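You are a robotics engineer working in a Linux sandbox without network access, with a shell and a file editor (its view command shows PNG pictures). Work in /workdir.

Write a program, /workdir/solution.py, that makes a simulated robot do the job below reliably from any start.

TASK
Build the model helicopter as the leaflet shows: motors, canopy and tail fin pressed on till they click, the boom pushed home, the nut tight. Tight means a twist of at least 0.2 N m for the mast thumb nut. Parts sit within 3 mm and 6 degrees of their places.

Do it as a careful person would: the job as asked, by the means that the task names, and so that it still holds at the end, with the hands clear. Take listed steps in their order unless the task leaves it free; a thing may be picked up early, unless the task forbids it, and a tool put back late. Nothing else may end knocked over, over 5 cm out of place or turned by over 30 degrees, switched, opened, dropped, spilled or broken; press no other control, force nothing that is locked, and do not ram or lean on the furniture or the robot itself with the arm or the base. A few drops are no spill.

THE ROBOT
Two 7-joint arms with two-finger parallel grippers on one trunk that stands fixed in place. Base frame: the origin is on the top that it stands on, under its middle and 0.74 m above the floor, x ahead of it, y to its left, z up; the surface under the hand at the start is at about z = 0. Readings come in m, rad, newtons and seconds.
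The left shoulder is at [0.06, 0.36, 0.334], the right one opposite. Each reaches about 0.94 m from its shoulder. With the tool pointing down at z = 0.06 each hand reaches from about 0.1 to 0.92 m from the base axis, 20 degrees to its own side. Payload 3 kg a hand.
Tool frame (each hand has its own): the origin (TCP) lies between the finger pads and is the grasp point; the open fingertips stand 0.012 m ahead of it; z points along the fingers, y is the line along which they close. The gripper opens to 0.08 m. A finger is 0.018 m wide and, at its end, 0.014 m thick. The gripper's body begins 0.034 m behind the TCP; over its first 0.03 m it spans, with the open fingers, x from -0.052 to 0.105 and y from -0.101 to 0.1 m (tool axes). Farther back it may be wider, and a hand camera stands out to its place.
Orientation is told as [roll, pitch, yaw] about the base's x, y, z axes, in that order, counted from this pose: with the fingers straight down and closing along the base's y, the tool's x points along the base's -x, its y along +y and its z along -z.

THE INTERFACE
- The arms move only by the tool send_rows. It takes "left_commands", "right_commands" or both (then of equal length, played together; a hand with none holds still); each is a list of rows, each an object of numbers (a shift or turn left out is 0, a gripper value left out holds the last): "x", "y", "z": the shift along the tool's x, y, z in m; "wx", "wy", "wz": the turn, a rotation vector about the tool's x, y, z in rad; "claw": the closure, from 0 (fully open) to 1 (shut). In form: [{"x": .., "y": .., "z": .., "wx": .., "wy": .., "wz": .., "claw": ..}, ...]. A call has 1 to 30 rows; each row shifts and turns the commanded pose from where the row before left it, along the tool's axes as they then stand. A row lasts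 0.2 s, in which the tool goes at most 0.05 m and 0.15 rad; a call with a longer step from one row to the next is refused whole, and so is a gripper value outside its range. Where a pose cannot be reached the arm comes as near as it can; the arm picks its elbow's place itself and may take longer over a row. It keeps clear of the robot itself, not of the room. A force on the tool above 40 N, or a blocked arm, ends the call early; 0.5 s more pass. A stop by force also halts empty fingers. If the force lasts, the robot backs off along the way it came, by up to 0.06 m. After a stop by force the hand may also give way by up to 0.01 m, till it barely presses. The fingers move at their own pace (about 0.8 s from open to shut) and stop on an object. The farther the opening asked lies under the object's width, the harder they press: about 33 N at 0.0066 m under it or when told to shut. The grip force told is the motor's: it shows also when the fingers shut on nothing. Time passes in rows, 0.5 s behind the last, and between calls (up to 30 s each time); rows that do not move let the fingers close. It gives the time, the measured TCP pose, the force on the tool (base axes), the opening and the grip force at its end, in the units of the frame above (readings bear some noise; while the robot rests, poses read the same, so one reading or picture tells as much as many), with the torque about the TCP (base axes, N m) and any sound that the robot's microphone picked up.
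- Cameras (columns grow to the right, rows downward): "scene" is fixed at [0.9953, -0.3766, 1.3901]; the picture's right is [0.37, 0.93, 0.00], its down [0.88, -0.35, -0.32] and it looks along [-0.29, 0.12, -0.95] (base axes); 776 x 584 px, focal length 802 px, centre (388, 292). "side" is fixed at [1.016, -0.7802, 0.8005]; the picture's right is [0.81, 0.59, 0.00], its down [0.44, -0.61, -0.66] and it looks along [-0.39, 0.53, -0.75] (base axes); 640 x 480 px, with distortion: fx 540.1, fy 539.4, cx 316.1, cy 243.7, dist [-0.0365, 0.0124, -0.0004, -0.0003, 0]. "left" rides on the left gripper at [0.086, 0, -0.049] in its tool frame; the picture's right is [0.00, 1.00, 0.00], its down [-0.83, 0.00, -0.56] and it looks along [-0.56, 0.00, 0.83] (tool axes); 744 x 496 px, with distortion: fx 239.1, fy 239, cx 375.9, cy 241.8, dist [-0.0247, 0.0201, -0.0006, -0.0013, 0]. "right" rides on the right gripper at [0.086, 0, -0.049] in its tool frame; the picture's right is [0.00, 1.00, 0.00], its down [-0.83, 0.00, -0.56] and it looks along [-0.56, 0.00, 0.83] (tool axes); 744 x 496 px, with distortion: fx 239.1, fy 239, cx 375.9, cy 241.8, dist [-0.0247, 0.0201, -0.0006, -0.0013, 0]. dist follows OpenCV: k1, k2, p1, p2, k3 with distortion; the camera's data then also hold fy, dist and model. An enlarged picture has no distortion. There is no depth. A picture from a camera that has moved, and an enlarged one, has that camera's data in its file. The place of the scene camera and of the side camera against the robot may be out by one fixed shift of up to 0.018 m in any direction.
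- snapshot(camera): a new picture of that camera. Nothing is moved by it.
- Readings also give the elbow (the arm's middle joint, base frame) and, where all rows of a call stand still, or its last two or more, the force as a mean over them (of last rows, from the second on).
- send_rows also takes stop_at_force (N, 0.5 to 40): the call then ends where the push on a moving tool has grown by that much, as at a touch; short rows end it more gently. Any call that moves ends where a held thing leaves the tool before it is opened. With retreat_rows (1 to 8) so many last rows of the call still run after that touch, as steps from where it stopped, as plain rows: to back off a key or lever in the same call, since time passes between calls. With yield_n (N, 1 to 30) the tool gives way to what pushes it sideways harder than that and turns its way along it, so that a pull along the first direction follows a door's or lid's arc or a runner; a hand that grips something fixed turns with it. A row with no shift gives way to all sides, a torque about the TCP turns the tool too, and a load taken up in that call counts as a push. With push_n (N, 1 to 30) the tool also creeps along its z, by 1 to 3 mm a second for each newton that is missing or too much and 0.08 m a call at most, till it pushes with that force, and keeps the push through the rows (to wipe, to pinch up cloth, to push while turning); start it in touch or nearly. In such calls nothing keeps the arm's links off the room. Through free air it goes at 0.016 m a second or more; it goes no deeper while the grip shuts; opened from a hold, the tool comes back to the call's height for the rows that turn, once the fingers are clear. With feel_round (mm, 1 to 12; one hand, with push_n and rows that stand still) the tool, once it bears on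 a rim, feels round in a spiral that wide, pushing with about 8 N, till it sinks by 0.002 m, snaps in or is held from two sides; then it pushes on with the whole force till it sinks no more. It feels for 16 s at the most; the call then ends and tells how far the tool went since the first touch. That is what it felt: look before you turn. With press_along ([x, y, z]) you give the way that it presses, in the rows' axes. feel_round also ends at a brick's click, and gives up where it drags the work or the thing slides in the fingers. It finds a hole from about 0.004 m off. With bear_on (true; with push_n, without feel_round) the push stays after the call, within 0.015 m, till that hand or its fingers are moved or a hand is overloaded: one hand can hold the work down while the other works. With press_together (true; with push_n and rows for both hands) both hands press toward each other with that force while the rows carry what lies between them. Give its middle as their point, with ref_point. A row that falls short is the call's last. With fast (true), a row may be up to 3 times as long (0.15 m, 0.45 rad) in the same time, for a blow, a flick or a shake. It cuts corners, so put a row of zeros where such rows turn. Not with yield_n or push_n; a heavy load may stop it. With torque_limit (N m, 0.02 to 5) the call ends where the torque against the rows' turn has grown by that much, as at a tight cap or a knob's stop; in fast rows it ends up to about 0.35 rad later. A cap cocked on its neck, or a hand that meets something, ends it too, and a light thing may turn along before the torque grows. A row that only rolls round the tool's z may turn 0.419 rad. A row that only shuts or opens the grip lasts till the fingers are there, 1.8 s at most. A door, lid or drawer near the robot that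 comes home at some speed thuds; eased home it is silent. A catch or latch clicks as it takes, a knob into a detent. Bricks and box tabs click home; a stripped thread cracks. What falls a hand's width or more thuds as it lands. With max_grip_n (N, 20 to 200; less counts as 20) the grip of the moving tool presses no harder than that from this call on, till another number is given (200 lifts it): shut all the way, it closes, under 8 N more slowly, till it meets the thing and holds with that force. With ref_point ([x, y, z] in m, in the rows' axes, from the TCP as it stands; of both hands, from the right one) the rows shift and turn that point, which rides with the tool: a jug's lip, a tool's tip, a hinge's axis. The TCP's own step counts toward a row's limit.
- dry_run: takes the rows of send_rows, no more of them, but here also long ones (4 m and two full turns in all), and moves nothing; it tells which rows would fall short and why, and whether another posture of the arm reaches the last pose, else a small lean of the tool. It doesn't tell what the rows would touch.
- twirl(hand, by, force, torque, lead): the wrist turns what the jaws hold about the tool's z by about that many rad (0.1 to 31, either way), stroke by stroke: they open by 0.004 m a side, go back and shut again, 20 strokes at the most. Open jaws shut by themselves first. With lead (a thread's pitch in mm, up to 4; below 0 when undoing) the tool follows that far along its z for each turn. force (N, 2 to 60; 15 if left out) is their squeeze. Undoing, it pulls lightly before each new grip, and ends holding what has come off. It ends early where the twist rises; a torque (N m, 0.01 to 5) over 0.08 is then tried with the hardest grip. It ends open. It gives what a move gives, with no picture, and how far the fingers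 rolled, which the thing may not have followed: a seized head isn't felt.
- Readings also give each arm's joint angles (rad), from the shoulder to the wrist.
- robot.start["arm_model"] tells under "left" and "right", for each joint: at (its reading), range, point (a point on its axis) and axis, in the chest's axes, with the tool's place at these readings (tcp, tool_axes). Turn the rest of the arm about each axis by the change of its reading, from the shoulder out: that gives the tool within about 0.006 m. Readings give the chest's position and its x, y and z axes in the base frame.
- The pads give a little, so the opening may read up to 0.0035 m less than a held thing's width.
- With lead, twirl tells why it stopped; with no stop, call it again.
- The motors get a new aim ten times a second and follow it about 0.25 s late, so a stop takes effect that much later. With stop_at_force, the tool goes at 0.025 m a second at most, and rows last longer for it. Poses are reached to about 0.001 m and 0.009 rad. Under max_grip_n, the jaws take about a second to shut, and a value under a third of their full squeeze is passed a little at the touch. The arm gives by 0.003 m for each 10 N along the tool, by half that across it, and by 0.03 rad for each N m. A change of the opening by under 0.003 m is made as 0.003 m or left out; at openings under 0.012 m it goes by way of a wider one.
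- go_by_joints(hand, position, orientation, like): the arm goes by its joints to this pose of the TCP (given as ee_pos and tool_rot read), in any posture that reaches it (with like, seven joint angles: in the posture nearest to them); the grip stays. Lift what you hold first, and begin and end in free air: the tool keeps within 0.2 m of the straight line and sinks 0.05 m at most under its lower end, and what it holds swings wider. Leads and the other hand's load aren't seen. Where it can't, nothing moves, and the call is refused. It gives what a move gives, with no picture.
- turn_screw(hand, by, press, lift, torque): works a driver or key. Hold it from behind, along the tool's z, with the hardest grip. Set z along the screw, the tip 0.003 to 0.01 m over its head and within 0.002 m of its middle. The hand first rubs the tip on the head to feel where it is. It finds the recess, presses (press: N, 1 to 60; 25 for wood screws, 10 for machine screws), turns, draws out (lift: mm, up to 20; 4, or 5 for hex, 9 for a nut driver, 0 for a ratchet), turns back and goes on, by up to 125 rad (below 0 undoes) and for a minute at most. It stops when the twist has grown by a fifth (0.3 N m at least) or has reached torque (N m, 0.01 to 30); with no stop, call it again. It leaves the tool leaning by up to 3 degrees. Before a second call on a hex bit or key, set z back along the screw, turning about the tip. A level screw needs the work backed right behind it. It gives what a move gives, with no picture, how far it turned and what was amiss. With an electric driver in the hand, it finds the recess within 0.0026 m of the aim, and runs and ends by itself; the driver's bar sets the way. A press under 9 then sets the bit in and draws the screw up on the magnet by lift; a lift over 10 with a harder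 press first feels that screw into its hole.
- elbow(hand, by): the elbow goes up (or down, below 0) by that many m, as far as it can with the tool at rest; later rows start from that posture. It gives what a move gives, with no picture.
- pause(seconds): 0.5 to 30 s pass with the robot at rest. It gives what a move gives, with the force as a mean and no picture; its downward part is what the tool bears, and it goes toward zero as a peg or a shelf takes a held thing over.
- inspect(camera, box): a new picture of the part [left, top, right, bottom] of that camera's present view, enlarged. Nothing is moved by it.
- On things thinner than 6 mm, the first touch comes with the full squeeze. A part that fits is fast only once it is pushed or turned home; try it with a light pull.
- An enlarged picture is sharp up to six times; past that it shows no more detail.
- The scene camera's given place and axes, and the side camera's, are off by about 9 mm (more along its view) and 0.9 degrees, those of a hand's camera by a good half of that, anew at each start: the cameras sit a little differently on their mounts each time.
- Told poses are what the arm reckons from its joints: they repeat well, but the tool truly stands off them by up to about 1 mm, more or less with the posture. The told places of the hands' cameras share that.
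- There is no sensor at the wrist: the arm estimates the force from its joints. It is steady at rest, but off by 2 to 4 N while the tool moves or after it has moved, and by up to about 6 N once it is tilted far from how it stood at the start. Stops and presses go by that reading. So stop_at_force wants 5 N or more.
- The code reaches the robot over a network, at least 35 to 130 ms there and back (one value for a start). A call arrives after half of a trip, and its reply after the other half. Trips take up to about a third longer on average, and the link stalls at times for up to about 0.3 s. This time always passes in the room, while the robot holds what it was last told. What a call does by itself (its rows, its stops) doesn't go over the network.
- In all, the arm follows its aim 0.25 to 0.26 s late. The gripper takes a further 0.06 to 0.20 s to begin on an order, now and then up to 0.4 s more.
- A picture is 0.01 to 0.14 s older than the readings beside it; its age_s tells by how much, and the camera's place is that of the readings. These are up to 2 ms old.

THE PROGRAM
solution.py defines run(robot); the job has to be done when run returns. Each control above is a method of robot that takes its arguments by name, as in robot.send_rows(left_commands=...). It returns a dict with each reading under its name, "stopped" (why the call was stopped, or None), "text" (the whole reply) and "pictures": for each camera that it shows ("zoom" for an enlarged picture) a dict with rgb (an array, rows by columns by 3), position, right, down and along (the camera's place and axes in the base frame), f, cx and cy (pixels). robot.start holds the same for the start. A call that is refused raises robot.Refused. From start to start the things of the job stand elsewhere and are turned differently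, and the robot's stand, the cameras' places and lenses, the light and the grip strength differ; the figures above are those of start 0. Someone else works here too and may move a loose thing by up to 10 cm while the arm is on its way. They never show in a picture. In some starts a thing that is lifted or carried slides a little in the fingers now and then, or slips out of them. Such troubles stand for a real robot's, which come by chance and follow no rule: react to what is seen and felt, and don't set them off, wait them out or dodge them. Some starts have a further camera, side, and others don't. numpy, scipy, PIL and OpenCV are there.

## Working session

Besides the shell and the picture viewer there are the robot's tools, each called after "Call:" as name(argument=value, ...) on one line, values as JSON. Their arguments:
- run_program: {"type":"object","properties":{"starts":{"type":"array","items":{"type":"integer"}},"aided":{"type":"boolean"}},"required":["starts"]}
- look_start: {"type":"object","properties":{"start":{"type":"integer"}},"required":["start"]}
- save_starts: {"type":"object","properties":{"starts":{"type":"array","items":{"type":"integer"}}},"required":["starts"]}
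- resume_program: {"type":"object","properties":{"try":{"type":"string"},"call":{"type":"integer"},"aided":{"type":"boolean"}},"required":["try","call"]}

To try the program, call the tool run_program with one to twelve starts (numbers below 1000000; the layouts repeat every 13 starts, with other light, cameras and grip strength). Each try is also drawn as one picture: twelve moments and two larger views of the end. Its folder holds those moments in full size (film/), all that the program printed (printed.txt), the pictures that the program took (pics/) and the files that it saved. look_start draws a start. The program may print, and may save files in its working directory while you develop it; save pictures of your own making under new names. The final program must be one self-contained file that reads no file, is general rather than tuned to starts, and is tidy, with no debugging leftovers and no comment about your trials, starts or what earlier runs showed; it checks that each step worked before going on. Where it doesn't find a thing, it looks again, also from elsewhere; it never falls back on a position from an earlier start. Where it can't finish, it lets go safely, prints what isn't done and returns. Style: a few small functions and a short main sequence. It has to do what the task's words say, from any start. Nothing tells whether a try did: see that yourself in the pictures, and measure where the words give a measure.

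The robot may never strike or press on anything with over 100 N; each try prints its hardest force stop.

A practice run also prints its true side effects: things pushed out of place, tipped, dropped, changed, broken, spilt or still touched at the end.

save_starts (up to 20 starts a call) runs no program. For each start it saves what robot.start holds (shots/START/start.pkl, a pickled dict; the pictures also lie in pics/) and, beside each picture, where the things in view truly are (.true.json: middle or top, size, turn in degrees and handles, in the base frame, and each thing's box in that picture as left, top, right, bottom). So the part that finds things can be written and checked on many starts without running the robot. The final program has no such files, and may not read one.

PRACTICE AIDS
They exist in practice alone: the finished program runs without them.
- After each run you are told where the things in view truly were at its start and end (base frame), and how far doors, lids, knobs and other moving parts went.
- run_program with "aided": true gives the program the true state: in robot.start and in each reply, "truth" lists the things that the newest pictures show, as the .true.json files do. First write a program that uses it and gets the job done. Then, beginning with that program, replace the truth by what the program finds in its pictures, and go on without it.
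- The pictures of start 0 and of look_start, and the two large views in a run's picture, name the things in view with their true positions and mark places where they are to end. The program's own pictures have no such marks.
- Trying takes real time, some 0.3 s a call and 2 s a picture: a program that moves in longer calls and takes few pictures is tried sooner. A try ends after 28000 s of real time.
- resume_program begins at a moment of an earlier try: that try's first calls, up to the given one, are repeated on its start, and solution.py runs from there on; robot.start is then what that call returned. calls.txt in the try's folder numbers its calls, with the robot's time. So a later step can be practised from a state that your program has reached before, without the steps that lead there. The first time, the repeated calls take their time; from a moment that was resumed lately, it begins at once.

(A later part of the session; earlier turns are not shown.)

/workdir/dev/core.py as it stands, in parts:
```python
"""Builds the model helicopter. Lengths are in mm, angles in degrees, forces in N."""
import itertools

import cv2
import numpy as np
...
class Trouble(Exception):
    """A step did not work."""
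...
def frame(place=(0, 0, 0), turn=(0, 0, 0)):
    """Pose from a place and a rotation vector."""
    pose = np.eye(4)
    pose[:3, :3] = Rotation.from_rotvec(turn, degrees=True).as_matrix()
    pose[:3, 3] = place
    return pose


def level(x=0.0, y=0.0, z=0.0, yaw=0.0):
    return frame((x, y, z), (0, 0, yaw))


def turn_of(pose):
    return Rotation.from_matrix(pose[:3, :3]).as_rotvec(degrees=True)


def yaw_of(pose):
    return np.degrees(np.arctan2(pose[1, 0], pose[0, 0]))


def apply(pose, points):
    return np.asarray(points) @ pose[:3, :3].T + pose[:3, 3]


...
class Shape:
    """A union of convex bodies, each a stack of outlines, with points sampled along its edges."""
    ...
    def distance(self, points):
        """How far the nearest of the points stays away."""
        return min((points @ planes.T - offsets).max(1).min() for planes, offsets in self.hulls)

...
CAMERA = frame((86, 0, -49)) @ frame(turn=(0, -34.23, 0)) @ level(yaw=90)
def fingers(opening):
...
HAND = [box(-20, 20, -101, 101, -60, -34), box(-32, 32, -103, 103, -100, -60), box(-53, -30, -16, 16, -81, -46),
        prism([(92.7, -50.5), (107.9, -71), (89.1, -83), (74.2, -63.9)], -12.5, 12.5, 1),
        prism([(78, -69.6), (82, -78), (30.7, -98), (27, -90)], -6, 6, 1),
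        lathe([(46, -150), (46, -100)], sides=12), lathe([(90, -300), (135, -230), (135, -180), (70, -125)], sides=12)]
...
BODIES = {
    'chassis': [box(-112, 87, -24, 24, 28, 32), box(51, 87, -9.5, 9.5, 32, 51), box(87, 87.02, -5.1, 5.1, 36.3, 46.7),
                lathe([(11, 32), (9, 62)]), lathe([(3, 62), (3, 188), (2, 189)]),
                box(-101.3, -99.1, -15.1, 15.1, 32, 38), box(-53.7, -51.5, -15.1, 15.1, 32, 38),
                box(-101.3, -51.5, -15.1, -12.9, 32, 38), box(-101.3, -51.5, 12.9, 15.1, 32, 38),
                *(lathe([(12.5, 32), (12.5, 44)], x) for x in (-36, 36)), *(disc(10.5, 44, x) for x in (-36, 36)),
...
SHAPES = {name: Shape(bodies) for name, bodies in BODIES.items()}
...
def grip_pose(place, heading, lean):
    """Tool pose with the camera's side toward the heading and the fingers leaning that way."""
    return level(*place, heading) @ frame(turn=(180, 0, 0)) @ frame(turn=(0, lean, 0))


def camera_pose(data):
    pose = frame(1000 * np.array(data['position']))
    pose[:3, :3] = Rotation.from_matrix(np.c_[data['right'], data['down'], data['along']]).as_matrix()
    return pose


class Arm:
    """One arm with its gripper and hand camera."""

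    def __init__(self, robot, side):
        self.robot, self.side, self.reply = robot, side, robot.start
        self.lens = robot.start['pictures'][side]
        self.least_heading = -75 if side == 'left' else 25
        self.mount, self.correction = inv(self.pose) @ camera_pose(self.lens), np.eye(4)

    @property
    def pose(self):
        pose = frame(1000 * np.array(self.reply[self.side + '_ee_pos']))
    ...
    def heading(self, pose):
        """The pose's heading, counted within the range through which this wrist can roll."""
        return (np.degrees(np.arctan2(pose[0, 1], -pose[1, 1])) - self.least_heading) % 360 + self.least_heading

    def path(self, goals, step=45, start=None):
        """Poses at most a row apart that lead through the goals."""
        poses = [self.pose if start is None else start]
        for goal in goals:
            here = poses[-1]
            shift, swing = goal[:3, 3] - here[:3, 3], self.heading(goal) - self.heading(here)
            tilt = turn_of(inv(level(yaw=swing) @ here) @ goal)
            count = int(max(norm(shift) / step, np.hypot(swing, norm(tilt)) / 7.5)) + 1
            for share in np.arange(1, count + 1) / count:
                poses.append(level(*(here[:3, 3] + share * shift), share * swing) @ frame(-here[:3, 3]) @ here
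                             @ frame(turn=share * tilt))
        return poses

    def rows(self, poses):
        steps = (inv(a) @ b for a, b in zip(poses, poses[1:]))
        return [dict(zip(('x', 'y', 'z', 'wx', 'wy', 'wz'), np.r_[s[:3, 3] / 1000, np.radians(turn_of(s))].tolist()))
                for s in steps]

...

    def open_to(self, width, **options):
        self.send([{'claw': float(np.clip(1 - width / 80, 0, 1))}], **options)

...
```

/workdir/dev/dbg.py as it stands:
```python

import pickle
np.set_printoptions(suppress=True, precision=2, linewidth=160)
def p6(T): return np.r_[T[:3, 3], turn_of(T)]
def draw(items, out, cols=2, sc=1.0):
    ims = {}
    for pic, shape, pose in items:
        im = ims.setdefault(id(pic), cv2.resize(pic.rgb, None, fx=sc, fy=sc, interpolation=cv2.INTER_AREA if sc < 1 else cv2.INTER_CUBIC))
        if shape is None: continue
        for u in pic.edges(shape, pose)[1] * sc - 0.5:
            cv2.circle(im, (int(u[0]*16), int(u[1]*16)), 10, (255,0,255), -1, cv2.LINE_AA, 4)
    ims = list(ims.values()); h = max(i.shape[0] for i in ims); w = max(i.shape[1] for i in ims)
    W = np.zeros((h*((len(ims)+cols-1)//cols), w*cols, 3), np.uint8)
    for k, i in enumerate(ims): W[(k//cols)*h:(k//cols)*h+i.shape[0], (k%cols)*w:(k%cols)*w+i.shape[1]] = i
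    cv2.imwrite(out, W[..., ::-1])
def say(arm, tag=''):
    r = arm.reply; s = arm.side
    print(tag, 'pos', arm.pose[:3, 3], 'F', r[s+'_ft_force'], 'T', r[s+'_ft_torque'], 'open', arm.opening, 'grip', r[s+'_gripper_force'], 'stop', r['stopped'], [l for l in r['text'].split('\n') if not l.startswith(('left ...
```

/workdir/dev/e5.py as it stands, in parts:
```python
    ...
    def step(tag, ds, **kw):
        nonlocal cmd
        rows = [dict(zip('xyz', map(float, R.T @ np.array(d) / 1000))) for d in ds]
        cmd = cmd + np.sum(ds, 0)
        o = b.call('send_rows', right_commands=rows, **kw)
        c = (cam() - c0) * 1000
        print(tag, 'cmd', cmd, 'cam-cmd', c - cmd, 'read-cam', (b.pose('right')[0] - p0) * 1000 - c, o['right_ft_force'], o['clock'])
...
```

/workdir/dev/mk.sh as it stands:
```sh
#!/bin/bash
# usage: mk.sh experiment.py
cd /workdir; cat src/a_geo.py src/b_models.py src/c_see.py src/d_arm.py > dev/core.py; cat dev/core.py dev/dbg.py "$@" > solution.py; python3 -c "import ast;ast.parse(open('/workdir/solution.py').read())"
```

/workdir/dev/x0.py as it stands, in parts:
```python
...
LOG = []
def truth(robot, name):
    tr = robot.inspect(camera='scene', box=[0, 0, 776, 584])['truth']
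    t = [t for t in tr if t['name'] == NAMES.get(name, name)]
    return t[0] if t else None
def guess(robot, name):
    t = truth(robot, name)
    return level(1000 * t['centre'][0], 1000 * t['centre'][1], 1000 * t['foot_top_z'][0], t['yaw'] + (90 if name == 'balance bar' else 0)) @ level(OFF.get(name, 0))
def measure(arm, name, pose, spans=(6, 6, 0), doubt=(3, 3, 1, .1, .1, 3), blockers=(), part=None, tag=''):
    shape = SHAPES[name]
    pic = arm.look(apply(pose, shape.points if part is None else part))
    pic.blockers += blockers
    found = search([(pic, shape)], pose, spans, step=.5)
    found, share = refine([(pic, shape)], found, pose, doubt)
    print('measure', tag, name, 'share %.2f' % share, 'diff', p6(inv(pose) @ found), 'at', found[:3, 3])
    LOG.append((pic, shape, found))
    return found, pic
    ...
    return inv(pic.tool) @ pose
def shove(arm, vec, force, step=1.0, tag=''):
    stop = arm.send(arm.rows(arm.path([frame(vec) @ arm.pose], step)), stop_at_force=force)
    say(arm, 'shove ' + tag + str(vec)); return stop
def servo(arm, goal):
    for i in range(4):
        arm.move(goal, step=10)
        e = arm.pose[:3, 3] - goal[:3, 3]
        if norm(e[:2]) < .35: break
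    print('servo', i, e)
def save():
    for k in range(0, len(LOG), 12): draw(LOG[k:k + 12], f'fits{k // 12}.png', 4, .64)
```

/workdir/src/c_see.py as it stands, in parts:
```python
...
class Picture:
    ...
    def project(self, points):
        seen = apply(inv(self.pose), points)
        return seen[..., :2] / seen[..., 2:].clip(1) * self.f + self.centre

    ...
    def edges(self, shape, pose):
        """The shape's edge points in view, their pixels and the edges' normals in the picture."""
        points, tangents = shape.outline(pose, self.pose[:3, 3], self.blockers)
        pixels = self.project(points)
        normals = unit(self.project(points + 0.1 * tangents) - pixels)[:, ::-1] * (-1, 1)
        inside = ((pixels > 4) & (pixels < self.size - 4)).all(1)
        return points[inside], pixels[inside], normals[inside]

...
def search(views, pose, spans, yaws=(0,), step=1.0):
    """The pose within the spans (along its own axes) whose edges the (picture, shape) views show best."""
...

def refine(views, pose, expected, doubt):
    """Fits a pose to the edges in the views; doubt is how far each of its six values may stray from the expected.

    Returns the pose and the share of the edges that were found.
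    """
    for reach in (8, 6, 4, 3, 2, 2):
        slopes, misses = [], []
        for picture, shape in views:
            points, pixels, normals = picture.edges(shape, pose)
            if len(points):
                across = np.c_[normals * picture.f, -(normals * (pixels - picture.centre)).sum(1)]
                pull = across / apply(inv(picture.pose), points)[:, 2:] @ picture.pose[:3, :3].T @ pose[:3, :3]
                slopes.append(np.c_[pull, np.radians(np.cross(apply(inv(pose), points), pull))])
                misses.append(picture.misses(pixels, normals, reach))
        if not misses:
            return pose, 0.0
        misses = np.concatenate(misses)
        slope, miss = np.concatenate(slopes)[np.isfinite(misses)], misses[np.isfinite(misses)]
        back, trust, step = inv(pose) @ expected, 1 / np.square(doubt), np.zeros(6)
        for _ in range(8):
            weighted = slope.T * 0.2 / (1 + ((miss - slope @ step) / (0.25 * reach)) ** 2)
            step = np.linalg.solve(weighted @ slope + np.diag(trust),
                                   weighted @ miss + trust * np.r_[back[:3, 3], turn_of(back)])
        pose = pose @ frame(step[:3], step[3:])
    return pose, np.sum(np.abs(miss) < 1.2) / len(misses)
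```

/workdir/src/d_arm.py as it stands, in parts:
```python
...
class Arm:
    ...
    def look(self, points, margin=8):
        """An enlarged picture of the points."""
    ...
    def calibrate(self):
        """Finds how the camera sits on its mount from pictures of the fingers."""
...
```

```bash
cd /workdir
python3 - <<'EOF'
import re
s=open('/workdir/src/d_arm.py').read()
s=s.replace("""        self.mount, self.correction = inv(self.pose) @ camera_pose(self.lens), np.eye(4)
""","""        self.mount, self.correction = inv(self.pose) @ camera_pose(self.lens), np.eye(4)
        self.shoulder = 1000 * np.add(robot.start['arm_model'][side]['point'][0], robot.start['chest position'])
        self.aim, self.home, self.clicked = self.pose, self.pose, False
""")
a=s.index("    def path("); b=s.index("    def open_to(")
s=s[:a]+'''    def path(self, goals, step=45, swing_step=7.5):
        """Poses at most a row apart that lead from the present aim through the goals."""
        poses = [self.aim]
        for goal in goals:
            here = poses[-1]
            shift, swing = goal[:3, 3] - here[:3, 3], self.heading(goal) - self.heading(here)
            tilt = turn_of(inv(level(yaw=swing) @ here) @ goal)
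            count = int(max(norm(shift) / step, np.hypot(swing, norm(tilt)) / swing_step)) + 1
            for share in np.arange(1, count + 1) / count:
                poses.append(level(*(here[:3, 3] + share * shift), share * swing) @ frame(-here[:3, 3]) @ here
                             @ frame(turn=share * tilt))
        return poses

    def reaches(self, *goals):
        reply = self.robot.dry_run(**{self.side + '_commands': rows_along(self.path(goals, 1000, 80))})
        if 'every row is in reach' not in reply['text']: print('DRY', reply['text'][:300])
        return 'every row is in reach' in reply['text']

    def send(self, rows, **options):
        """Plays rows and tells why they were stopped, if they were."""
        for first in range(0, len(rows), 30):
            self.reply = self.robot.send_rows(**{self.side + '_commands': rows[first:first + 30]}, **options)
            self.clicked |= 'snap' in self.reply['text'] or 'click' in self.reply['text']
            if self.reply['stopped']:
                self.aim = self.pose
                return self.reply['stopped']

    def follow(self, *goals, step=45, **options):
        rows, self.aim = rows_along(self.path(goals, step)), goals[-1]
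        return self.send(rows, **options)

    def move(self, *goals, step=45):
        """Moves through free air and makes sure of the arrival."""
        for _ in range(2):
            stopped = self.follow(*goals, step=step)
            miss, goals = inv(self.pose) @ goals[-1], goals[-1:]
            if not stopped and norm(miss[:3, 3]) < 1.5 and norm(turn_of(miss)) < 1:
                return
            print('MISS', stopped, p6(miss))
            self.aim = self.pose
            if stopped or norm(miss[:3, 3]) > 20:
                break
        raise Trouble(f'the {self.side} arm did not get where it should ({stopped or "out of reach"})')

'''+s[b:]
s=s.replace('''class Arm:''','''def rows_along(poses):
    steps = (inv(a) @ b for a, b in zip(poses, poses[1:]))
    return [dict(zip(('x', 'y', 'z', 'wx', 'wy', 'wz'), np.r_[s[:3, 3] / 1000, np.radians(turn_of(s))].tolist()))
            for s in steps]


class Arm:''')
open('/workdir/src/d_arm.py','w').write(s)
s=open('/workdir/src/a_geo.py').read()
s=s.replace("import itertools\n","import itertools\nfrom typing import NamedTuple\n")
open('/workdir/src/a_geo.py','w').write(s)
EOF
cat >> src/b_models.py <<'EOF'
ANY = tuple(range(0, 360, 15))


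class Step(NamedTuple):
    """How a part is held (in its own frame) and where it goes (in the chassis frame: x to the tail, z up the mast)."""
    name: str
    seat: np.ndarray
    depth: float                # from the first touch to the seat
    hold: tuple                 # the grasp point
    width: float
    leans: tuple = (42,)
    headings: tuple = ANY       # of the hand against the part
    turns: tuple = ANY          # of the part against its seat
    clicks: bool = False


def on_mast(name, height, hold, width=18, **more):
    return Step(name, level(z=height), 189 - height, (0, 0, hold), width, **more)


STEPS = [
    Step('red motor', level(-36, 0, 32), 12, (0, 0, 27.5), 18, (20, 30), clicks=True),
    Step('blue motor', level(36, 0, 32), 12, (0, 0, 27.5), 18, (20, 30), clicks=True),
    Step('battery', level(-76.4, 0, 32), 6, (0, 0, 21), 24, (0, 15, 30), (0, 180), (0,)),
    Step('canopy', level(-50.5, 0, 32), 20, (-26, 0, 22), 48, (0, 15, 30), (0, 180), (0,), True),
    on_mast('white gear', 62, 18.5), on_mast('grey gear', 76, 18.5), on_mast('swash plate', 90, 20.5),
    Step('boom', level(57, 0, 36.6), 30, (100, 0, 5), 10, (0, 15), (0, 180), (0,)),
    Step('fin', level(237, 0, 46.2), 8, (0, 0, 14.5), 14, (0, 15, 30), (0, 180), (0,), True),
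    on_mast('black rotor', 104, 18, turns=(0, 180)), on_mast('sleeve', 120, 22, 13),
    on_mast('yellow rotor', 146, 18, turns=(0, 180)), on_mast('balance bar', 162, 20, 16, turns=(90, 270)),
    on_mast('nut', 176, 13.5, 22, leans=(0,)),
]
EOF
cat > src/e_plan.py <<'EOF'

# ---------------------------------------------------------------- the bench

BODY = Shape(HAND, 20)


class Bench:
    """What is known of the board and of the things on it."""

    def __init__(self, robot):
        self.robot, self.arms = robot, [Arm(robot, side) for side in ('left', 'right')]
        self.loose, self.fitted = {}, {}
        self.mat = self.rear = None

    def poses(self):
        return {**self.loose, **{name: self.loose['chassis'] @ seat for name, seat in self.fitted.items()}}

    def obstacles(self, without=()):
        """Points on the parts, and on a slope behind the board that stands for the leaflet."""
        slope = [(self.rear - 5 - 0.5 * z, y, z) for y in range(-700, 400, 12) for z in range(0, 280, 12)]
        return np.concatenate([slope] + [apply(pose, SHAPES[name].points[::3])
                                         for name, pose in self.poses().items() if name not in without])

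    def room(self, shape, pose, obstacles):
        """The gap between a shape and the obstacles or the mat."""
        corners = np.concatenate([body.reshape(-1, 3) for body in shape.bodies])
        near = apply(inv(pose), obstacles)
        near = near[((near > corners.min(0) - 30) & (near < corners.max(0) + 30)).all(1)]
        return min(shape.distance(near) if len(near) else 30, apply(pose, corners)[:, 2].min() - self.mat)

    def awkwardness(self, arm, pose, jaws, obstacles):
        """Grows as the hand nears other things, the end of the arm's reach or the end of the wrist's roll."""
        body, tips = self.room(BODY, pose, obstacles), self.room(jaws, pose, obstacles)
        if body < 1.5 or tips < 0.3:
            return np.inf
        wrist = apply(pose, (0, 0, -207)) - arm.shoulder
        roll = arm.heading(pose) - np.degrees(np.arctan2(wrist[1], wrist[0])) - 160
        return (np.exp(-body / 8) * 4 + np.exp(-tips / 3) + np.exp((norm(wrist) - 700) / 40) + (roll / 140) ** 4)

    def plan(self, step, arms):
        """The arm, its pose against the part, and the part's seat that make the step least awkward."""
        start, seat = self.loose[step.name], self.loose['chassis'] @ step.seat
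        obstacles, options = self.obstacles([step.name]), []
        wide, narrow = Shape(fingers(step.width + 16), 20), Shape(fingers(step.width + 8), 20)
        for arm, lean in itertools.product(arms, step.leans):
            grips = {heading: grip_pose(step.hold, heading, lean) for heading in ANY}
            raised = level(z=max(0, step.seat[2, 3] + step.depth - 90 - (seat @ grips[0])[2, 3] + self.mat))
            taking = {h: self.awkwardness(arm, start @ grips[h], wide, obstacles) for h in step.headings}
            giving = {h: self.awkwardness(arm, raised @ seat @ grips[h], narrow, obstacles)
                      for h in {(h + turn) % 360 for h in step.headings for turn in step.turns}}
            for h, turn in itertools.product(step.headings, step.turns):
                swing = abs(arm.heading(start @ grips[h]) - arm.heading(seat @ grips[(h + turn) % 360]))
                options.append((taking[h] + giving[(h + turn) % 360] + swing / 500, arm, grips[h], turn))
        for cost, arm, grip, turn in sorted(options, key=lambda option: option[0])[:40]:
            take, give = start @ grip, seat @ level(yaw=turn) @ grip
            if cost < np.inf and arm.reaches(level(z=150) @ take, take, level(z=150) @ take, level(z=150) @ give, give):
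                print('PLAN', step.name, arm.side, 'cost %.2f' % cost, 'take', round(arm.heading(take)), 'give', round(arm.heading(give)), 'lean', round(np.degrees(np.arccos(-grip[2, 2]))))
                return arm, grip, step.seat @ level(yaw=turn)
        raise Trouble(f'no way to take the {step.name}')

    def travel(self, arm, goal, load=None):
        """Moves up, across and down, as low as the things on the way allow; load is (name, pose in the hand)."""
        obstacles = self.obstacles(load[:1] if load else ())
        carried = [(BODY, np.eye(4)), (Shape(fingers(arm.opening), 20), np.eye(4))]
        carried += [(SHAPES[load[0]], load[1])] if load else []
        for height in (60, 90, 130, 180, 230, 280):
            way = [level(z=max(0, height - pose[2, 3])) @ pose for pose in (arm.aim, goal)]
            poses = arm.path(way, 15)[len(arm.path(way[:1], 15)) - 1:]
            if all(self.room(shape, pose @ offset, obstacles) > 10 for pose in poses for shape, offset in carried):
                break
        print('travel', height)
        arm.move(*way, goal)

EOF
sed -i 's#src/d_arm.py >#src/d_arm.py src/e_plan.py >#' dev/mk.sh; dev/mk.sh
cat > dev/t2.py <<'EOF'
exec(open('/workdir/dev/core.py').read()); exec(open('/workdir/dev/dbg.py').read()); exec(open('/workdir/dev/x0.py').read())
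import time, json, glob, sys
class Fake:
    def __init__(s, n):
        s.start = pickle.load(open(f'/workdir/shots/{n}/start.pkl','rb'))
        s.tr = {t['name']: t for f in glob.glob(f'/workdir/shots/{n}/pics/*.true.json') for t in json.load(open(f))['things']}
    def inspect(s, **k): return dict(truth=list(s.tr.values()))
    def dry_run(s, **k): return dict(text='every row is in reach')
for n in map(int, sys.argv[1:]):
    r = Fake(n); b = Bench(r)
    b.loose = {k: guess(r, k) for k in SHAPES}; b.mat = 9; b.rear = 1000 * truth(r, 'helicopter project board')['centre'][0] - 165
    for st in STEPS:
        t = time.time()
        try: arm, grip, seat = b.plan(st, b.arms)
        except Trouble as e: print(e); seat = st.seat
        del b.loose[st.name]; b.fitted[st.name] = seat
    print(time.time() - t)
EOF
time python3 dev/t2.py 3 8 0
```

```text
PLAN red motor right cost 3.29 take 105 give 135 lean 20
PLAN blue motor right cost 2.88 take 105 give 240 lean 20
no way to take the battery
PLAN canopy right cost 1.29 take 90 give 90 lean 30
PLAN white gear right cost 4.20 take 105 give 105 lean 42
PLAN grey gear left cost 5.29 take 270 give 255 lean 42
PLAN swash plate right cost 4.52 take 105 give 105 lean 42
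PLAN boom left cost 2.63 take 90 give 90 lean 0
PLAN fin left cost 1.02 take 90 give 90 lean 0
PLAN black rotor right cost 3.69 take 60 give 150 lean 42
PLAN sleeve right cost 4.01 take 105 give 105 lean 42
PLAN yellow rotor right cost 1.91 take 60 give 150 lean 42
PLAN balance bar right cost 0.95 take 90 give 90 lean 42
PLAN nut right cost 2.59 take 195 give 195 lean 0
0.1919267177581787Traceback (most recent call last):
  File "/workdir/dev/t2.py", line 11, in <module>
    b.loose = {k: guess(r, k) for k in SHAPES}; b.mat = 9; b.rear = 1000 * truth(r, 'helicopter project board')['centre'][0] - 165
                                                                           ~~~~~~~~~~~~~~~~~~~~~~~~~~~~~~~~~~~~^^^^^^^^^^
TypeError: 'NoneType' object is not subscriptable

real	0m3.463s
user	0m5.548s
sys	0m0.104s
```

```bash
cd /workdir; python3 - <<'EOF'
s=open('/workdir/src/b_models.py').read()
a=s.index("class Step(")
s=s[:a]+'''class Step(NamedTuple):
    """How a part is held (in its own frame) and where it goes (in the chassis frame: x to the tail, z up the mast)."""
    name: str
    seat: np.ndarray
    depth: float                # from the first touch to the seat
    hold: tuple                 # the grasp point
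    leans: tuple = (42,)
    headings: tuple = ANY       # of the hand against the part
    turns: tuple = ANY          # of the part against its seat
    clicks: bool = False


def on_mast(name, height, hold, **more):
    return Step(name, level(z=height), 189 - height, (0, 0, hold), **more)


STEPS = [
    Step('red motor', level(-36, 0, 32), 12, (0, 0, 27.5), (20, 30), clicks=True),
    Step('blue motor', level(36, 0, 32), 12, (0, 0, 27.5), (20, 30), clicks=True),
    Step('battery', level(-76.4, 0, 32), 6, (0, 0, 21), (15, 30, 45), (0, 90, 180, 270), (0,)),
    Step('canopy', level(-50.5, 0, 32), 20, (-26, 0, 22), (0, 15, 30), (0, 180), (0,), True),
    on_mast('white gear', 62, 19), on_mast('grey gear', 76, 19), on_mast('swash plate', 90, 20.5),
    Step('boom', level(57, 0, 36.6), 30, (100, 0, 5), (0, 15), (0, 180), (0,)),
    Step('fin', level(237, 0, 46.2), 8, (0, 0, 14.5), (0, 15, 30), (0, 180), (0,), True),
    on_mast('black rotor', 104, 18.5, turns=(0, 180)), on_mast('sleeve', 120, 22),
    on_mast('yellow rotor', 146, 18.5, turns=(0, 180)), on_mast('balance bar', 162, 20, turns=(90, 270)),
    on_mast('nut', 176, 13.5, leans=(0,)),
]


def width_of(name, grip):
    """The part's width between the pads, with the tool at the given pose against it."""
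    x, y, z = apply(inv(grip), SHAPES[name].points).T
    return np.ptp(y[(np.abs(x) < 8) & (z > -6) & (z < 10)])
'''
open('/workdir/src/b_models.py','w').write(s)
s=open('/workdir/src/e_plan.py').read()
s=s.replace("""        wide, narrow = Shape(fingers(step.width + 16), 20), Shape(fingers(step.width + 8), 20)
""","")
s=s.replace("""            raised = level(z=max(0, step.seat[2, 3] + step.depth - 90 - (seat @ grips[0])[2, 3] + self.mat))
            taking = {h: self.awkwardness(arm, start @ grips[h], wide, obstacles) for h in step.headings}
            giving = {h: self.awkwardness(arm, raised @ seat @ grips[h], narrow, obstacles)
""","""            raised = level(z=max(0, step.depth - step.hold[2] - 90))
            taking = {h: self.awkwardness(arm, start @ grips[h], width_of(step.name, grips[h]) + 14, obstacles)
                      for h in step.headings}
            giving = {h: self.awkwardness(arm, raised @ seat @ grips[h], width_of(step.name, grips[h]) + 8, obstacles)
""")
s=s.replace("def awkwardness(self, arm, pose, jaws, obstacles):","def awkwardness(self, arm, pose, opening, obstacles):").replace("self.room(jaws, pose, obstacles)","self.room(jaws(round(opening)), pose, obstacles)")
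s=s.replace("Shape(fingers(arm.opening), 20)","jaws(round(arm.opening))")
s=s.replace("""BODY = Shape(HAND, 20)
""","""BODY = Shape(HAND, 20)


@functools.cache
def jaws(opening):
    return Shape(fingers(opening), 20)
""")
open('/workdir/src/e_plan.py','w').write(s)
s=open('/workdir/src/a_geo.py').read()
s=s.replace("import itertools\n","import functools\nimport itertools\n")
open('/workdir/src/a_geo.py','w').write(s)
s=open('/workdir/dev/t2.py').read()
s=s.replace("b.rear = 1000 * truth(r, 'helicopter project board')['centre'][0] - 165","b.rear = b.loose['chassis'][0, 3] - 135")
open('/workdir/dev/t2.py','w').write(s)
EOF
dev/mk.sh; time python3 dev/t2.py 3 8 0
```

```text
PLAN red motor right cost 3.29 take 105 give 135 lean 20
PLAN blue motor right cost 2.88 take 105 give 240 lean 20
no way to take the battery
PLAN canopy right cost 1.29 take 90 give 90 lean 30
PLAN white gear right cost 4.14 take 105 give 105 lean 42
PLAN grey gear left cost 5.24 take 270 give 255 lean 42
PLAN swash plate right cost 4.52 take 105 give 105 lean 42
PLAN boom left cost 2.63 take 90 give 90 lean 0
PLAN fin left cost 1.02 take 90 give 90 lean 0
PLAN black rotor right cost 3.70 take 60 give 150 lean 42
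PLAN sleeve right cost 4.01 take 105 give 105 lean 42
PLAN yellow rotor right cost 1.82 take 60 give 150 lean 42
PLAN balance bar right cost 0.95 take 90 give 90 lean 42
PLAN nut right cost 2.59 take 195 give 195 lean 0
0.19721579551696777
PLAN red motor right cost 3.98 take 75 give 135 lean 20
PLAN blue motor right cost 4.43 take 75 give 300 lean 20
no way to take the battery
PLAN canopy right cost 1.57 take 90 give 90 lean 30
PLAN white gear left cost 3.68 take 135 give 45 lean 42
PLAN grey gear left cost 4.09 take 270 give 240 lean 42
PLAN swash plate right cost 6.30 take 90 give 105 lean 42
PLAN boom left cost 2.10 take 90 give 90 lean 0
PLAN fin left cost 0.91 take 90 give 90 lean 0
PLAN black rotor right cost 4.40 take 60 give 150 lean 42
PLAN sleeve left cost 5.93 take 270 give 240 lean 42
PLAN yellow rotor right cost 2.55 take 60 give 150 lean 42
PLAN balance bar right cost 1.04 take 105 give 105 lean 42
PLAN nut left cost 2.15 take 150 give 150 lean 0
0.20504045486450195
PLAN red motor right cost 2.80 take 180 give 135 lean 20
PLAN blue motor right cost 2.26 take 240 give 240 lean 20
no way to take the battery
PLAN canopy right cost 1.06 take 90 give 90 lean 30
PLAN white gear right cost 3.52 take 135 give 135 lean 42
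PLAN grey gear left cost 5.49 take 270 give 255 lean 42
PLAN swash plate right cost 3.51 take 120 give 120 lean 42
PLAN boom left cost 2.19 take 90 give 90 lean 0
PLAN fin left cost 0.92 take 90 give 90 lean 0
PLAN black rotor right cost 3.54 take 60 give 150 lean 42
PLAN sleeve right cost 3.10 take 105 give 105 lean 42
PLAN yellow rotor right cost 1.66 take 60 give 150 lean 42
PLAN balance bar right cost 0.87 take 135 give 135 lean 42
PLAN nut right cost 1.13 take 195 give 195 lean 0
0.19450974464416504
real	0m10.075s
user	0m16.838s
sys	0m0.103s
```

```bash
cd /workdir; cat > dev/t3.py <<'EOF'
import sys; sys.argv=['']
exec(open('/workdir/dev/t2.py').read())
r = Fake(3); b = Bench(r)
b.loose = {k: guess(r, k) for k in SHAPES}; b.mat = 9; b.rear = 425
for st in STEPS[:2]: del b.loose[st.name]; b.fitted[st.name] = st.seat
st = STEPS[2]; ob = b.obstacles(['battery'])
for lean in (0,15,30,45):
  for h in (0,90,180,270):
    g = grip_pose(st.hold, h, lean); w = width_of('battery', g)
    print(lean, h, round(w), [round(b.room(s, p @ g, ob),1) for p in (b.loose['battery'], b.loose['chassis'] @ st.seat) for s in (BODY, jaws(round(w+10)))])
EOF
python3 dev/t3.py
```

```text
0 0 24 [np.float64(-5.3), np.float64(9.1), np.float64(-5.4), np.float64(3.1)]
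0 90 44 [np.float64(2.8), np.float64(9.1), np.float64(-18.5), np.float64(-4.6)]
0 180 24 [np.float64(-5.3), np.float64(9.1), np.float64(-5.4), np.float64(3.1)]
0 270 44 [np.float64(26.5), np.float64(9.1), np.float64(-18.5), np.float64(-4.6)]
15 0 24 [np.float64(-4.5), np.float64(8.0), np.float64(-9.4), np.float64(2.2)]
15 90 44 [np.float64(27.6), np.float64(8.0), np.float64(-14.6), np.float64(-4.6)]
15 180 24 [np.float64(-6.1), np.float64(8.0), np.float64(-26.6), np.float64(2.0)]
15 270 44 [np.float64(-25.0), np.float64(8.0), np.float64(-14.6), np.float64(-4.7)]
30 0 24 [np.float64(-6.3), np.float64(7.8), np.float64(14.1), np.float64(1.9)]
30 90 44 [np.float64(18.3), np.float64(7.8), np.float64(-1.7), np.float64(-4.6)]
30 180 24 [np.float64(-29.4), np.float64(7.8), np.float64(-31.9), np.float64(1.9)]
30 270 44 [np.float64(-72.2), np.float64(7.8), np.float64(-1.7), np.float64(-4.6)]
45 0 24 [np.float64(-7.9), np.float64(8.0), np.float64(22.4), np.float64(2.1)]
45 90 44 [np.float64(4.9), np.float64(8.0), np.float64(5.8), np.float64(-4.7)]
45 180 24 [np.float64(-43.4), np.float64(8.0), np.float64(-26.6), np.float64(2.0)]
45 270 44 [np.float64(-87.4), np.float64(8.0), np.float64(-43.0), np.float64(-4.6)]
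```

```bash
cd /workdir; python3 - <<'EOF'
import json,glob
for n in range(13):
    tr={t['name']:t for f in glob.glob(f'shots/{n}/pics/*.true.json')+(glob.glob('start0/pics/*.true.json') if n==0 else []) for t in json.load(open(f))['things']}
    l=tr.get('helicopter leaflet'); b=tr.get('flight battery'); c=tr['helicopter chassis']; bo=tr.get('helicopter project board')
    print(n, l and (l['centre'],l['size'],l['yaw']), b and (b['centre'], b['yaw']), c['centre'], c['yaw'], bo and bo['centre'])
EOF
ls runs/003_start3/pics | head -50; python3 -c "
import pickle
for r in ('003','004','005'): print(r, list(pickle.load(open(f'/workdir/runs/{r}_start3/D.pkl','rb'))))"
```

```text
0 ([0.237, -0.28, 0.133], [0.42, 0.193, 0.265], 92.0) ([0.422, -0.427, 0.019], 94.0) [0.502, -0.273, 0.104] 90.0 None
1 ([0.237, -0.276, 0.133], [0.42, 0.193, 0.265], 89.0) ([0.439, -0.415, 0.019], 95.0) [0.517, -0.26, 0.104] 91.0 None
2 ([0.309, -0.269, 0.133], [0.42, 0.193, 0.265], 90.0) ([0.487, -0.368, 0.019], 95.0) [0.565, -0.214, 0.104] 91.0 None
3 None ([0.48, -0.365, 0.019], 94.0) [0.56, -0.211, 0.104] 90.0 [0.59, -0.17, 0.011]
4 ([0.282, -0.289, 0.133], [0.42, 0.193, 0.265], 89.0) ([0.483, -0.372, 0.019], 95.0) [0.56, -0.216, 0.104] 91.0 None
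5 ([0.267, -0.278, 0.133], [0.42, 0.193, 0.265], 87.0) ([0.487, -0.363, 0.019], 95.0) [0.565, -0.208, 0.104] 91.0 None
6 ([0.261, -0.275, 0.133], [0.42, 0.193, 0.265], 89.0) ([0.43, -0.415, 0.019], 94.0) [0.51, -0.261, 0.104] 90.0 None
7 ([0.238, -0.276, 0.133], [0.42, 0.193, 0.265], 89.0) ([0.428, -0.427, 0.019], 94.0) [0.508, -0.273, 0.104] 90.0 None
8 ([0.277, -0.08, 0.133], [0.42, 0.193, 0.265], 76.0) ([0.495, -0.185, 0.019], 94.0) [0.575, -0.031, 0.104] 90.0 None
9 None ([0.434, -0.41, 0.019], 93.0) [0.516, -0.257, 0.104] 89.0 [0.546, -0.216, 0.011]
10 ([0.239, -0.271, 0.133], [0.42, 0.193, 0.265], 96.0) ([0.43, -0.415, 0.019], 94.0) [0.51, -0.261, 0.104] 90.0 None
11 ([0.228, -0.293, 0.133], [0.42, 0.193, 0.265], 92.0) ([0.445, -0.429, 0.019], 94.0) [0.526, -0.276, 0.104] 90.0 None
12 None ([0.434, -0.422, 0.019], 94.0) [0.513, -0.267, 0.104] 90.0 [0.543, -0.226, 0.011]
000_left.json
000_left.png
000_right.json
000_right.png
000_scene.json
000_scene.png
000_side.json
000_side.png
002_scene.json
002_scene.png
003_zoom.json
003_zoom.png
004_zoom.json
004_zoom.png
007_zoom.json
007_zoom.png
008_zoom.json
008_zoom.png
009_zoom.json
009_zoom.png
010_zoom.json
010_zoom.png
014_zoom.json
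014_zoom.png
015_zoom.json
015_zoom.png
016_zoom.json
016_zoom.png
017_zoom.json
017_zoom.png
021_zoom.json
021_zoom.png
022_zoom.json
022_zoom.png
023_zoom.json
023_zoom.png
024_zoom.json
024_zoom.png
028_zoom.json
028_zoom.png
029_zoom.json
029_zoom.png
030_zoom.json
030_zoom.png
031_zoom.json
031_zoom.png
033_zoom.json
033_zoom.png
036_zoom.json
036_zoom.png
003 ['sc', 'sd', 'c0', 'c0_0', 'c0_1', 'c0_2', 'c1', 'c1_0', 'c1_1', 'c1_2', 'c2', 'c2_0', 'c2_1', 'c2_2', 'c3', 'c3_0', 'c3_1', 'c3_2', 'g1', 'g2', 'g3', 'g4', 'g5']
004 ['k0', 'k1', 'k2', 'k3', 'k4', 'k5', 'k6', 'k7', 'k8', 'k9', 'k10', 'f_right_80_-1', 'f_right_80_1', 'f_right_40_-1', 'f_right_40_1', 'f_right_10_0', 'red_a', 'red_b', 'blue_a', 'blue_b', 'swash_a', 'swash_b', 'sleeve_a', 'sleeve_b', 'nut_a', 'nut_b', 'canopy_a', 'canopy_b', 'canopy_c', 'battery_a', 'battery_b', 'bar_a', 'bar_a_0', 'bar_b', 'bar_b_0', 'yellow_a', 'yellow_a_0', 'yellow_b', 'yellow_b_0', 'black_a', 'black_a_0', 'black_b', 'black_b_0', 'f_left_80_-1', 'f_left_80_1', 'f_left_40_-1', 'f_left_40_1', 'f_left_10_0', 'l0', 'l1', 'l2', 'l3', 'l4', 'l5', 'l6', 'l7', 'white_a', 'white_b', 'white_c', 'grey_a', 'grey_b', 'grey_c', 'fin_a', 'fin_b', 'fin_c', 'boom_a', 'boom_a_0', 'boom_a_1', 'boom_b', 'boom_b_0', 'boom_b_1', 'boom_c', 'boom_c_0', 'boom_c_1']
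005 ['tray', 'tray_0', 'tray2', 'tray2_0', 'leaf', 'leaf_0', 'sock', 'sock_0', 'sock2', 'h0', 'h1', 'h2', 'h3', 'h4']
```

View /workdir/shots/3/pics/000_side.png

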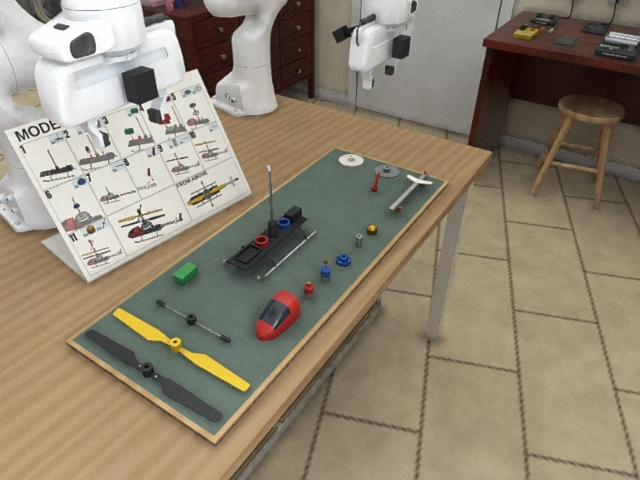

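```bash
cd /workdir; python3 - <<'EOF'
s=open('/workdir/src/c_see.py').read()
a=s.index("def refine(")
s=s[:a]+'''def refine(views, pose, expected, doubt):
    """Fits a pose to the edges in the views; doubt is how far each of its six values may stray from the expected.

    Returns the pose and the share of the edges that were found.
    """
    outlines = [(picture, *picture.edges(shape, pose)[::2]) for picture, shape in views]
    outlines = [(picture, apply(inv(pose), points), normals) for picture, points, normals in outlines if len(points)]
    if not outlines:
        return pose, 0.0
    for reach in (8, 6, 4, 3, 2, 2):
        slopes, misses = [], []
        for picture, points, normals in outlines:
            pixels, seen = picture.project(apply(pose, points)), inv(picture.pose) @ pose
            across = np.c_[normals * picture.f, -(normals * (pixels - picture.centre)).sum(1)]
            pull = across / apply(seen, points)[:, 2:] @ seen[:3, :3]
            slopes.append(np.c_[pull, np.radians(np.cross(points, pull))])
            misses.append(picture.misses(pixels, normals, reach))
        misses = np.concatenate(misses)
        slope, miss = np.concatenate(slopes)[np.isfinite(misses)], misses[np.isfinite(misses)]
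        back, trust, step = inv(pose) @ expected, 1 / np.square(doubt), np.zeros(6)
        for _ in range(8):
            weighted = slope.T * 0.2 / (1 + ((miss - slope @ step) / (0.25 * reach)) ** 2)
            step = np.linalg.solve(weighted @ slope + np.diag(trust),
                                   weighted @ miss + trust * np.r_[back[:3, 3], turn_of(back)])
        pose = pose @ frame(step[:3], step[3:])
    return pose, np.sum(np.abs(miss) < 1.2) / len(misses)

'''
open('/workdir/src/c_see.py','w').write(s)
s=open('/workdir/src/e_plan.py').read()
s=s.replace('''    def obstacles(''','''    def model(self):
        """The shape of the helicopter as far as it is built."""
        return Shape(BODIES['chassis'] + [apply(seat, body) for name, seat in self.fitted.items() for body in BODIES[name]])

    def obstacles(''')
open('/workdir/src/e_plan.py','w').write(s)
s=open('/workdir/src/d_arm.py').read()
s=s.replace('''    def open_to(''','''    def settle(self, goal):
        """Moves to a pose and corrects the aim till the hand stands close to it."""
        self.move(goal, step=15)
        for _ in range(4):
            miss = goal[:3, 3] - self.pose[:3, 3]
            if norm(miss) < 0.5:
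                break
            self.follow(frame(0.8 * miss) @ self.aim)
        print('settle', _, goal[:3, 3] - self.pose[:3, 3], p6(inv(self.pose) @ goal)[3:])

    def open_to(''')
open('/workdir/src/d_arm.py','w').write(s)
EOF
cat > src/f_work.py <<'EOF'

# ---------------------------------------------------------------- the work

def measure(arm, shape, expected, around, radius, spans, doubt, blockers=(), tag=''):
    """Looks at the piece of a shape around one of its points and fits its pose."""
    picture = arm.look(apply(expected, shape.points[norm(shape.points - around, axis=1) < radius]))
    picture.blockers += blockers
    views = [(picture, shape)]
    pose, share = refine(views, search(views, expected, spans, step=max(0.5, max(spans) / 12)), expected, doubt)
    print('measure', tag, 'share %.2f' % share, 'diff', p6(inv(expected) @ pose), 'at', pose[:3, 3])
    LOG.append((picture, shape, pose))
    return pose, share, picture.tool


def take(bench, step, arm, grip):
    name, width = step.name, width_of(step.name, grip)
    arm.open_to(width + 14)
    bench.travel(arm, level(z=40) @ bench.loose[name] @ grip)
    pose, share, _ = measure(arm, SHAPES[name], bench.loose[name], step.hold, 70, (6, 6, 0), (3, 3, 1, .1, .1, 3), tag=name)
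    pose = level(*pose[:3, 3], yaw_of(pose))
    arm.move(level(z=10) @ pose @ grip, step=15)
    arm.settle(pose @ grip)
    arm.open_to(0); say(arm, 'closed %.1f' % width)
    del bench.loose[name]
    held = inv(arm.pose) @ pose
    arm.move(level(z=30) @ arm.aim, step=15)
    return held


def in_hand(arm, step, grip, held):
    """The held part's pose against the tool."""
    pads = level(*step.hold, np.degrees(np.arctan2(grip[0, 1], -grip[1, 1])))
    shape = Shape([apply(inv(pads), body) for body in BODIES[step.name]])
    pose, share, tool = measure(arm, shape, arm.pose @ inv(grip) @ pads, (0, 0, 0), 70, (4, 0, 2), (2, .2, 1, .3, 2, .5), tag='in hand')
    return inv(tool) @ pose @ inv(pads)


def way_in(step):
    return np.array((-1, 0, 0) if step.name == 'boom' else (0, 0, -1))


def place(bench, step, arm, grip, seat, held):
    def tool_at(gap):
        return bench.loose['chassis'] @ frame(-way_in(step) * gap) @ seat @ inv(held)
    heading = np.radians(arm.heading(tool_at(0)))
    back = 45 if 'gear' in step.name else 30
    aside = level(-back * np.cos(heading), -back * np.sin(heading), 15)
    if step.name == 'boom': aside = level(25, 0, 25)
    bench.travel(arm, aside @ tool_at(step.depth + 10), (step.name, held))
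    held = in_hand(arm, step, grip, held)
    blockers, model = [(SHAPES[step.name], arm.pose @ held)], bench.model()
    entry = seat[:3, 3] - way_in(step) * step.depth
    chassis, share, _ = measure(arm, model, bench.loose['chassis'], (0, 0, 30), 100, (8, 8, 0), (3, 3, 1, .2, .2, 2), blockers, 'chassis')
    chassis = level(*chassis[:3, 3], yaw_of(chassis))
    chassis, share, _ = measure(arm, model, chassis, entry, 25, (1, 1, 0), (1, 1, .5, .01, .01, .01), blockers, 'entry')
    bench.loose['chassis'] = chassis
    arm.move(tool_at(step.depth + 10), step=15)
    arm.settle(tool_at(step.depth + 3))
    print('seat', tool_at(0)[:3, 3])
    lowest = max(0, step.depth - step.hold[2] - 90)
    stopped = arm.follow(tool_at(max(step.depth - 8, 2)), step=1, stop_at_force=9); say(arm, 'entry')
    if not stopped and step.depth > 10:
        stopped = arm.follow(tool_at(max(lowest, 2)), step=4, stop_at_force=12); say(arm, 'slide')
    along = tool_at(0)[:3, :3].T @ bench.loose['chassis'][:3, :3] @ way_in(step)
    return held, along, lowest, stopped


def fit(bench, step, arms):
    arm, grip, seat = bench.plan(step, arms)
    held = take(bench, step, arm, grip)
    held, along, lowest, stopped = place(bench, step, arm, grip, seat, held)
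    if not lowest:
        arm.send([{}] * 10, push_n=30 if step.clicks else 8, press_along=along.tolist()); say(arm, 'pressed')
        arm.aim = arm.pose
    print(truth(bench.robot, step.name), truth(bench.robot, 'chassis'))
    arm.open_to(arm.opening + 9); say(arm, 'opened')
    bench.fitted[step.name] = seat
    arm.move(level(z=step.depth + 25) @ arm.aim, step=20)
    print(truth(bench.robot, step.name))

EOF
sed -i 's#src/e_plan.py >#src/e_plan.py src/f_work.py >#' dev/mk.sh
python3 - <<'EOF'
s=open('/workdir/dev/x0.py').read()
a=s.index("def measure("); b=s.index("def shove(")
s=s[:a]+s[b:]
a=s.index("def servo("); b=s.index("def save(")
s=s[:a]+s[b:]
s=s.replace("arm.send(arm.rows(arm.path([frame(vec) @ arm.pose], step)), stop_at_force=force)","arm.follow(frame(vec) @ arm.aim, step=step, stop_at_force=force)")
s+='''
def setup(robot, done=0):
    """done>0: resumed run on start 3"""
    if done:
        lens = dict(rgb=np.zeros((496, 744, 3)), f=239.1, cx=375.9, cy=241.8, position=[0,0,0], right=[1,0,0], down=[0,1,0], along=[0,0,1])
        robot.start['pictures'] = dict(left=lens, right=lens)
        robot.start['arm_model'] = dict(left=dict(point=[[.06, .36, 0]]), right=dict(point=[[.06, -.36, 0]]))
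    b = Bench(robot); L, R = b.arms
    if done:
        L.mount = frame((0, 0, .7)) @ CAMERA; R.mount = CAMERA
        R.correction = frame((.99, 1.38, 0), (0, -.23, -.05)); L.correction = inv(L.mount) @ CAMERA @ frame((-3.27, 4.57, -6.13), (-.15, -.13, -.31))
    tr = robot.inspect(camera='scene', box=[0, 0, 776, 584])['truth']
    class Once:
        def inspect(s, **k): return dict(truth=tr)
    b.loose = {k: guess(Once(), k) for k in SHAPES if k not in [s.name for s in STEPS[:done]]}
    b.fitted = {s.name: s.seat @ level(yaw=s.turns[0]) for s in STEPS[:done]}
    b.mat = 9; b.rear = b.loose['chassis'][0, 3] - 135 - 30
    L.park, R.park = grip_pose((450, 420, 330), 180, 0), grip_pose((400, -620, 330), 180, 0)
    return b, L, R
def park(arm): arm.move(level(z=max(0, 300 - arm.aim[2, 3])) @ arm.aim, arm.park)
'''
open('/workdir/dev/x0.py','w').write(s)
EOF
cat > dev/x3.py <<'EOF'
def run(robot):
    b, L, R = setup(robot)
    try:
        L.move(grip_pose((600, 200, 280), 180, 20)); L.calibrate(); park(L)
        R.move(grip_pose((560, -250, 280), 180, 20)); R.calibrate()
        print(p6(inv(CAMERA) @ L.mount), p6(inv(CAMERA) @ R.mount))
        for st in STEPS[:4]:
            print('=====', st.name); fit(b, st, [R])
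    except Trouble as t:
        print('TROUBLE', t)
    save()
EOF
dev/mk.sh dev/x0.py dev/x3.py
```

```text
(no output)
```

Call:
run_program(starts=[3], aided=true)

```text
start 3: the program ran to its end; ended at 12 s after 11 calls; force stops 0; side effects: none; picture: runs/009_start3/film.png
truly, at the start (base frame, m): helicopter chassis middle [0.56, -0.211, 0.104], turned 90.0 degrees; flight battery middle [0.48, -0.365, 0.019], turned 94.0 degrees; white main gear middle [0.505, 0.202, 0.016], turned 90.0 degrees; grey main gear middle [0.608, 0.202, 0.016], turned 90.0 degrees; swash plate middle [0.7, -0.16, 0.016], turned 90.0 degrees; mast sleeve middle [0.7, -0.1, 0.022], turned 90.0 degrees; black rotor middle [0.59, -0.558, 0.017], turned -180.0 degrees; yellow rotor middle [0.59, -0.498, 0.017], turned -180.0 degrees; balance bar middle [0.57, -0.442, 0.016], turned 90.0 degrees; tail boom middle [0.705, 0.125, 0.03], turned 90.0 degrees; red motor middle [0.7, -0.28, 0.026], turned 90.0 degrees; blue motor middle [0.7, -0.225, 0.033], turned 90.0 degrees; helicopter canopy middle [0.69, -0.368, 0.031], turned 90.0 degrees; mast thumb nut middle [0.7, -0.045, 0.019], turned 90.0 degrees; tail fin middle [0.625, 0.111, 0.03], turned 90.0 degrees; helicopter project board middle [0.59, -0.17, 0.011], turned 90.0 degrees
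truly, at the end (base frame, m): helicopter chassis middle [0.56, -0.211, 0.104], turned 90.0 degrees; flight battery middle [0.48, -0.365, 0.019], turned 94.0 degrees; white main gear middle [0.505, 0.202, 0.016], turned 90.0 degrees; grey main gear middle [0.608, 0.202, 0.016], turned 90.0 degrees; swash plate middle [0.7, -0.16, 0.016], turned 90.0 degrees; mast sleeve middle [0.7, -0.1, 0.022], turned 90.0 degrees; black rotor middle [0.59, -0.558, 0.017], turned -180.0 degrees; yellow rotor middle [0.59, -0.498, 0.017], turned -180.0 degrees; balance bar middle [0.57, -0.442, 0.016], turned 90.0 degrees; tail boom middle [0.705, 0.125, 0.03], turned 90.0 degrees; red motor middle [0.7, -0.28, 0.026], turned 90.0 degrees; blue motor middle [0.7, -0.225, 0.033], turned 90.0 degrees; helicopter canopy middle [0.69, -0.368, 0.031], turned 90.0 degrees; mast thumb nut middle [0.7, -0.045, 0.019], turned 90.0 degrees; tail fin middle [0.625, 0.111, 0.03], turned 90.0 degrees; helicopter project board middle [0.59, -0.17, 0.011], turned 90.0 degrees
CAL left 0.6120906801007556 [-3.6   4.53 -6.78] [-0.12 -0.23 -0.23]
MISS None [-0.44  1.6  -0.27 -0.15 -0.28  0.11]
MISS None [-0.04 -1.5  -0.22 -0.04  0.18 -0.38]
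TROUBLE the right arm did not get where it should (out of reach)
```

```bash
cd /workdir; python3 - <<'EOF'
s=open('/workdir/src/d_arm.py').read()
a=s.index("    def move("); b=s.index("    def open_to(")
s=s[:a]+'''    def catch_up(self):
        """Draws the aim toward the measured pose, and tells how far the two were apart."""
        miss = inv(self.aim) @ self.pose
        apart = max(norm(miss[:3, 3]), 2 * norm(turn_of(miss)))
        gain = 1 if apart > 2.5 else 0.6
        self.aim = self.aim @ frame(gain * miss[:3, 3], gain * turn_of(miss))
        return apart

    def move(self, *goals, step=45):
        """Moves through free air and makes sure of the arrival."""
        for _ in range(3):
            stopped = self.follow(*goals, step=step)
            apart, goals = self.catch_up(), goals[-1:]
            if not stopped and apart < 2.5:
                return
            print('MISS', stopped, apart)
            if stopped or apart > 25:
                break
        raise Trouble(f'the {self.side} arm did not get where it should ({stopped or "out of reach"})')

    def settle(self, goal, tip=(0, 0, 0)):
        """Moves to a pose and corrects till a point that rides with the tool stands close to its place."""
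        for _ in range(5):
            self.move(goal, step=15)
            if norm(apply(goal, tip) - apply(self.pose, tip)) < 0.6:
                break
        print('settle', _, apply(goal, tip) - apply(self.pose, tip), p6(inv(self.pose) @ goal)[3:])

'''+s[b:]
open('/workdir/src/d_arm.py','w').write(s)
s=open('/workdir/src/f_work.py').read()
s=s.replace("arm.settle(tool_at(step.depth + 3))","arm.settle(tool_at(step.depth + 3), held[:3, 3])")
open('/workdir/src/f_work.py','w').write(s)
EOF
dev/mk.sh dev/x0.py dev/x3.py
```

```text
(no output)
```

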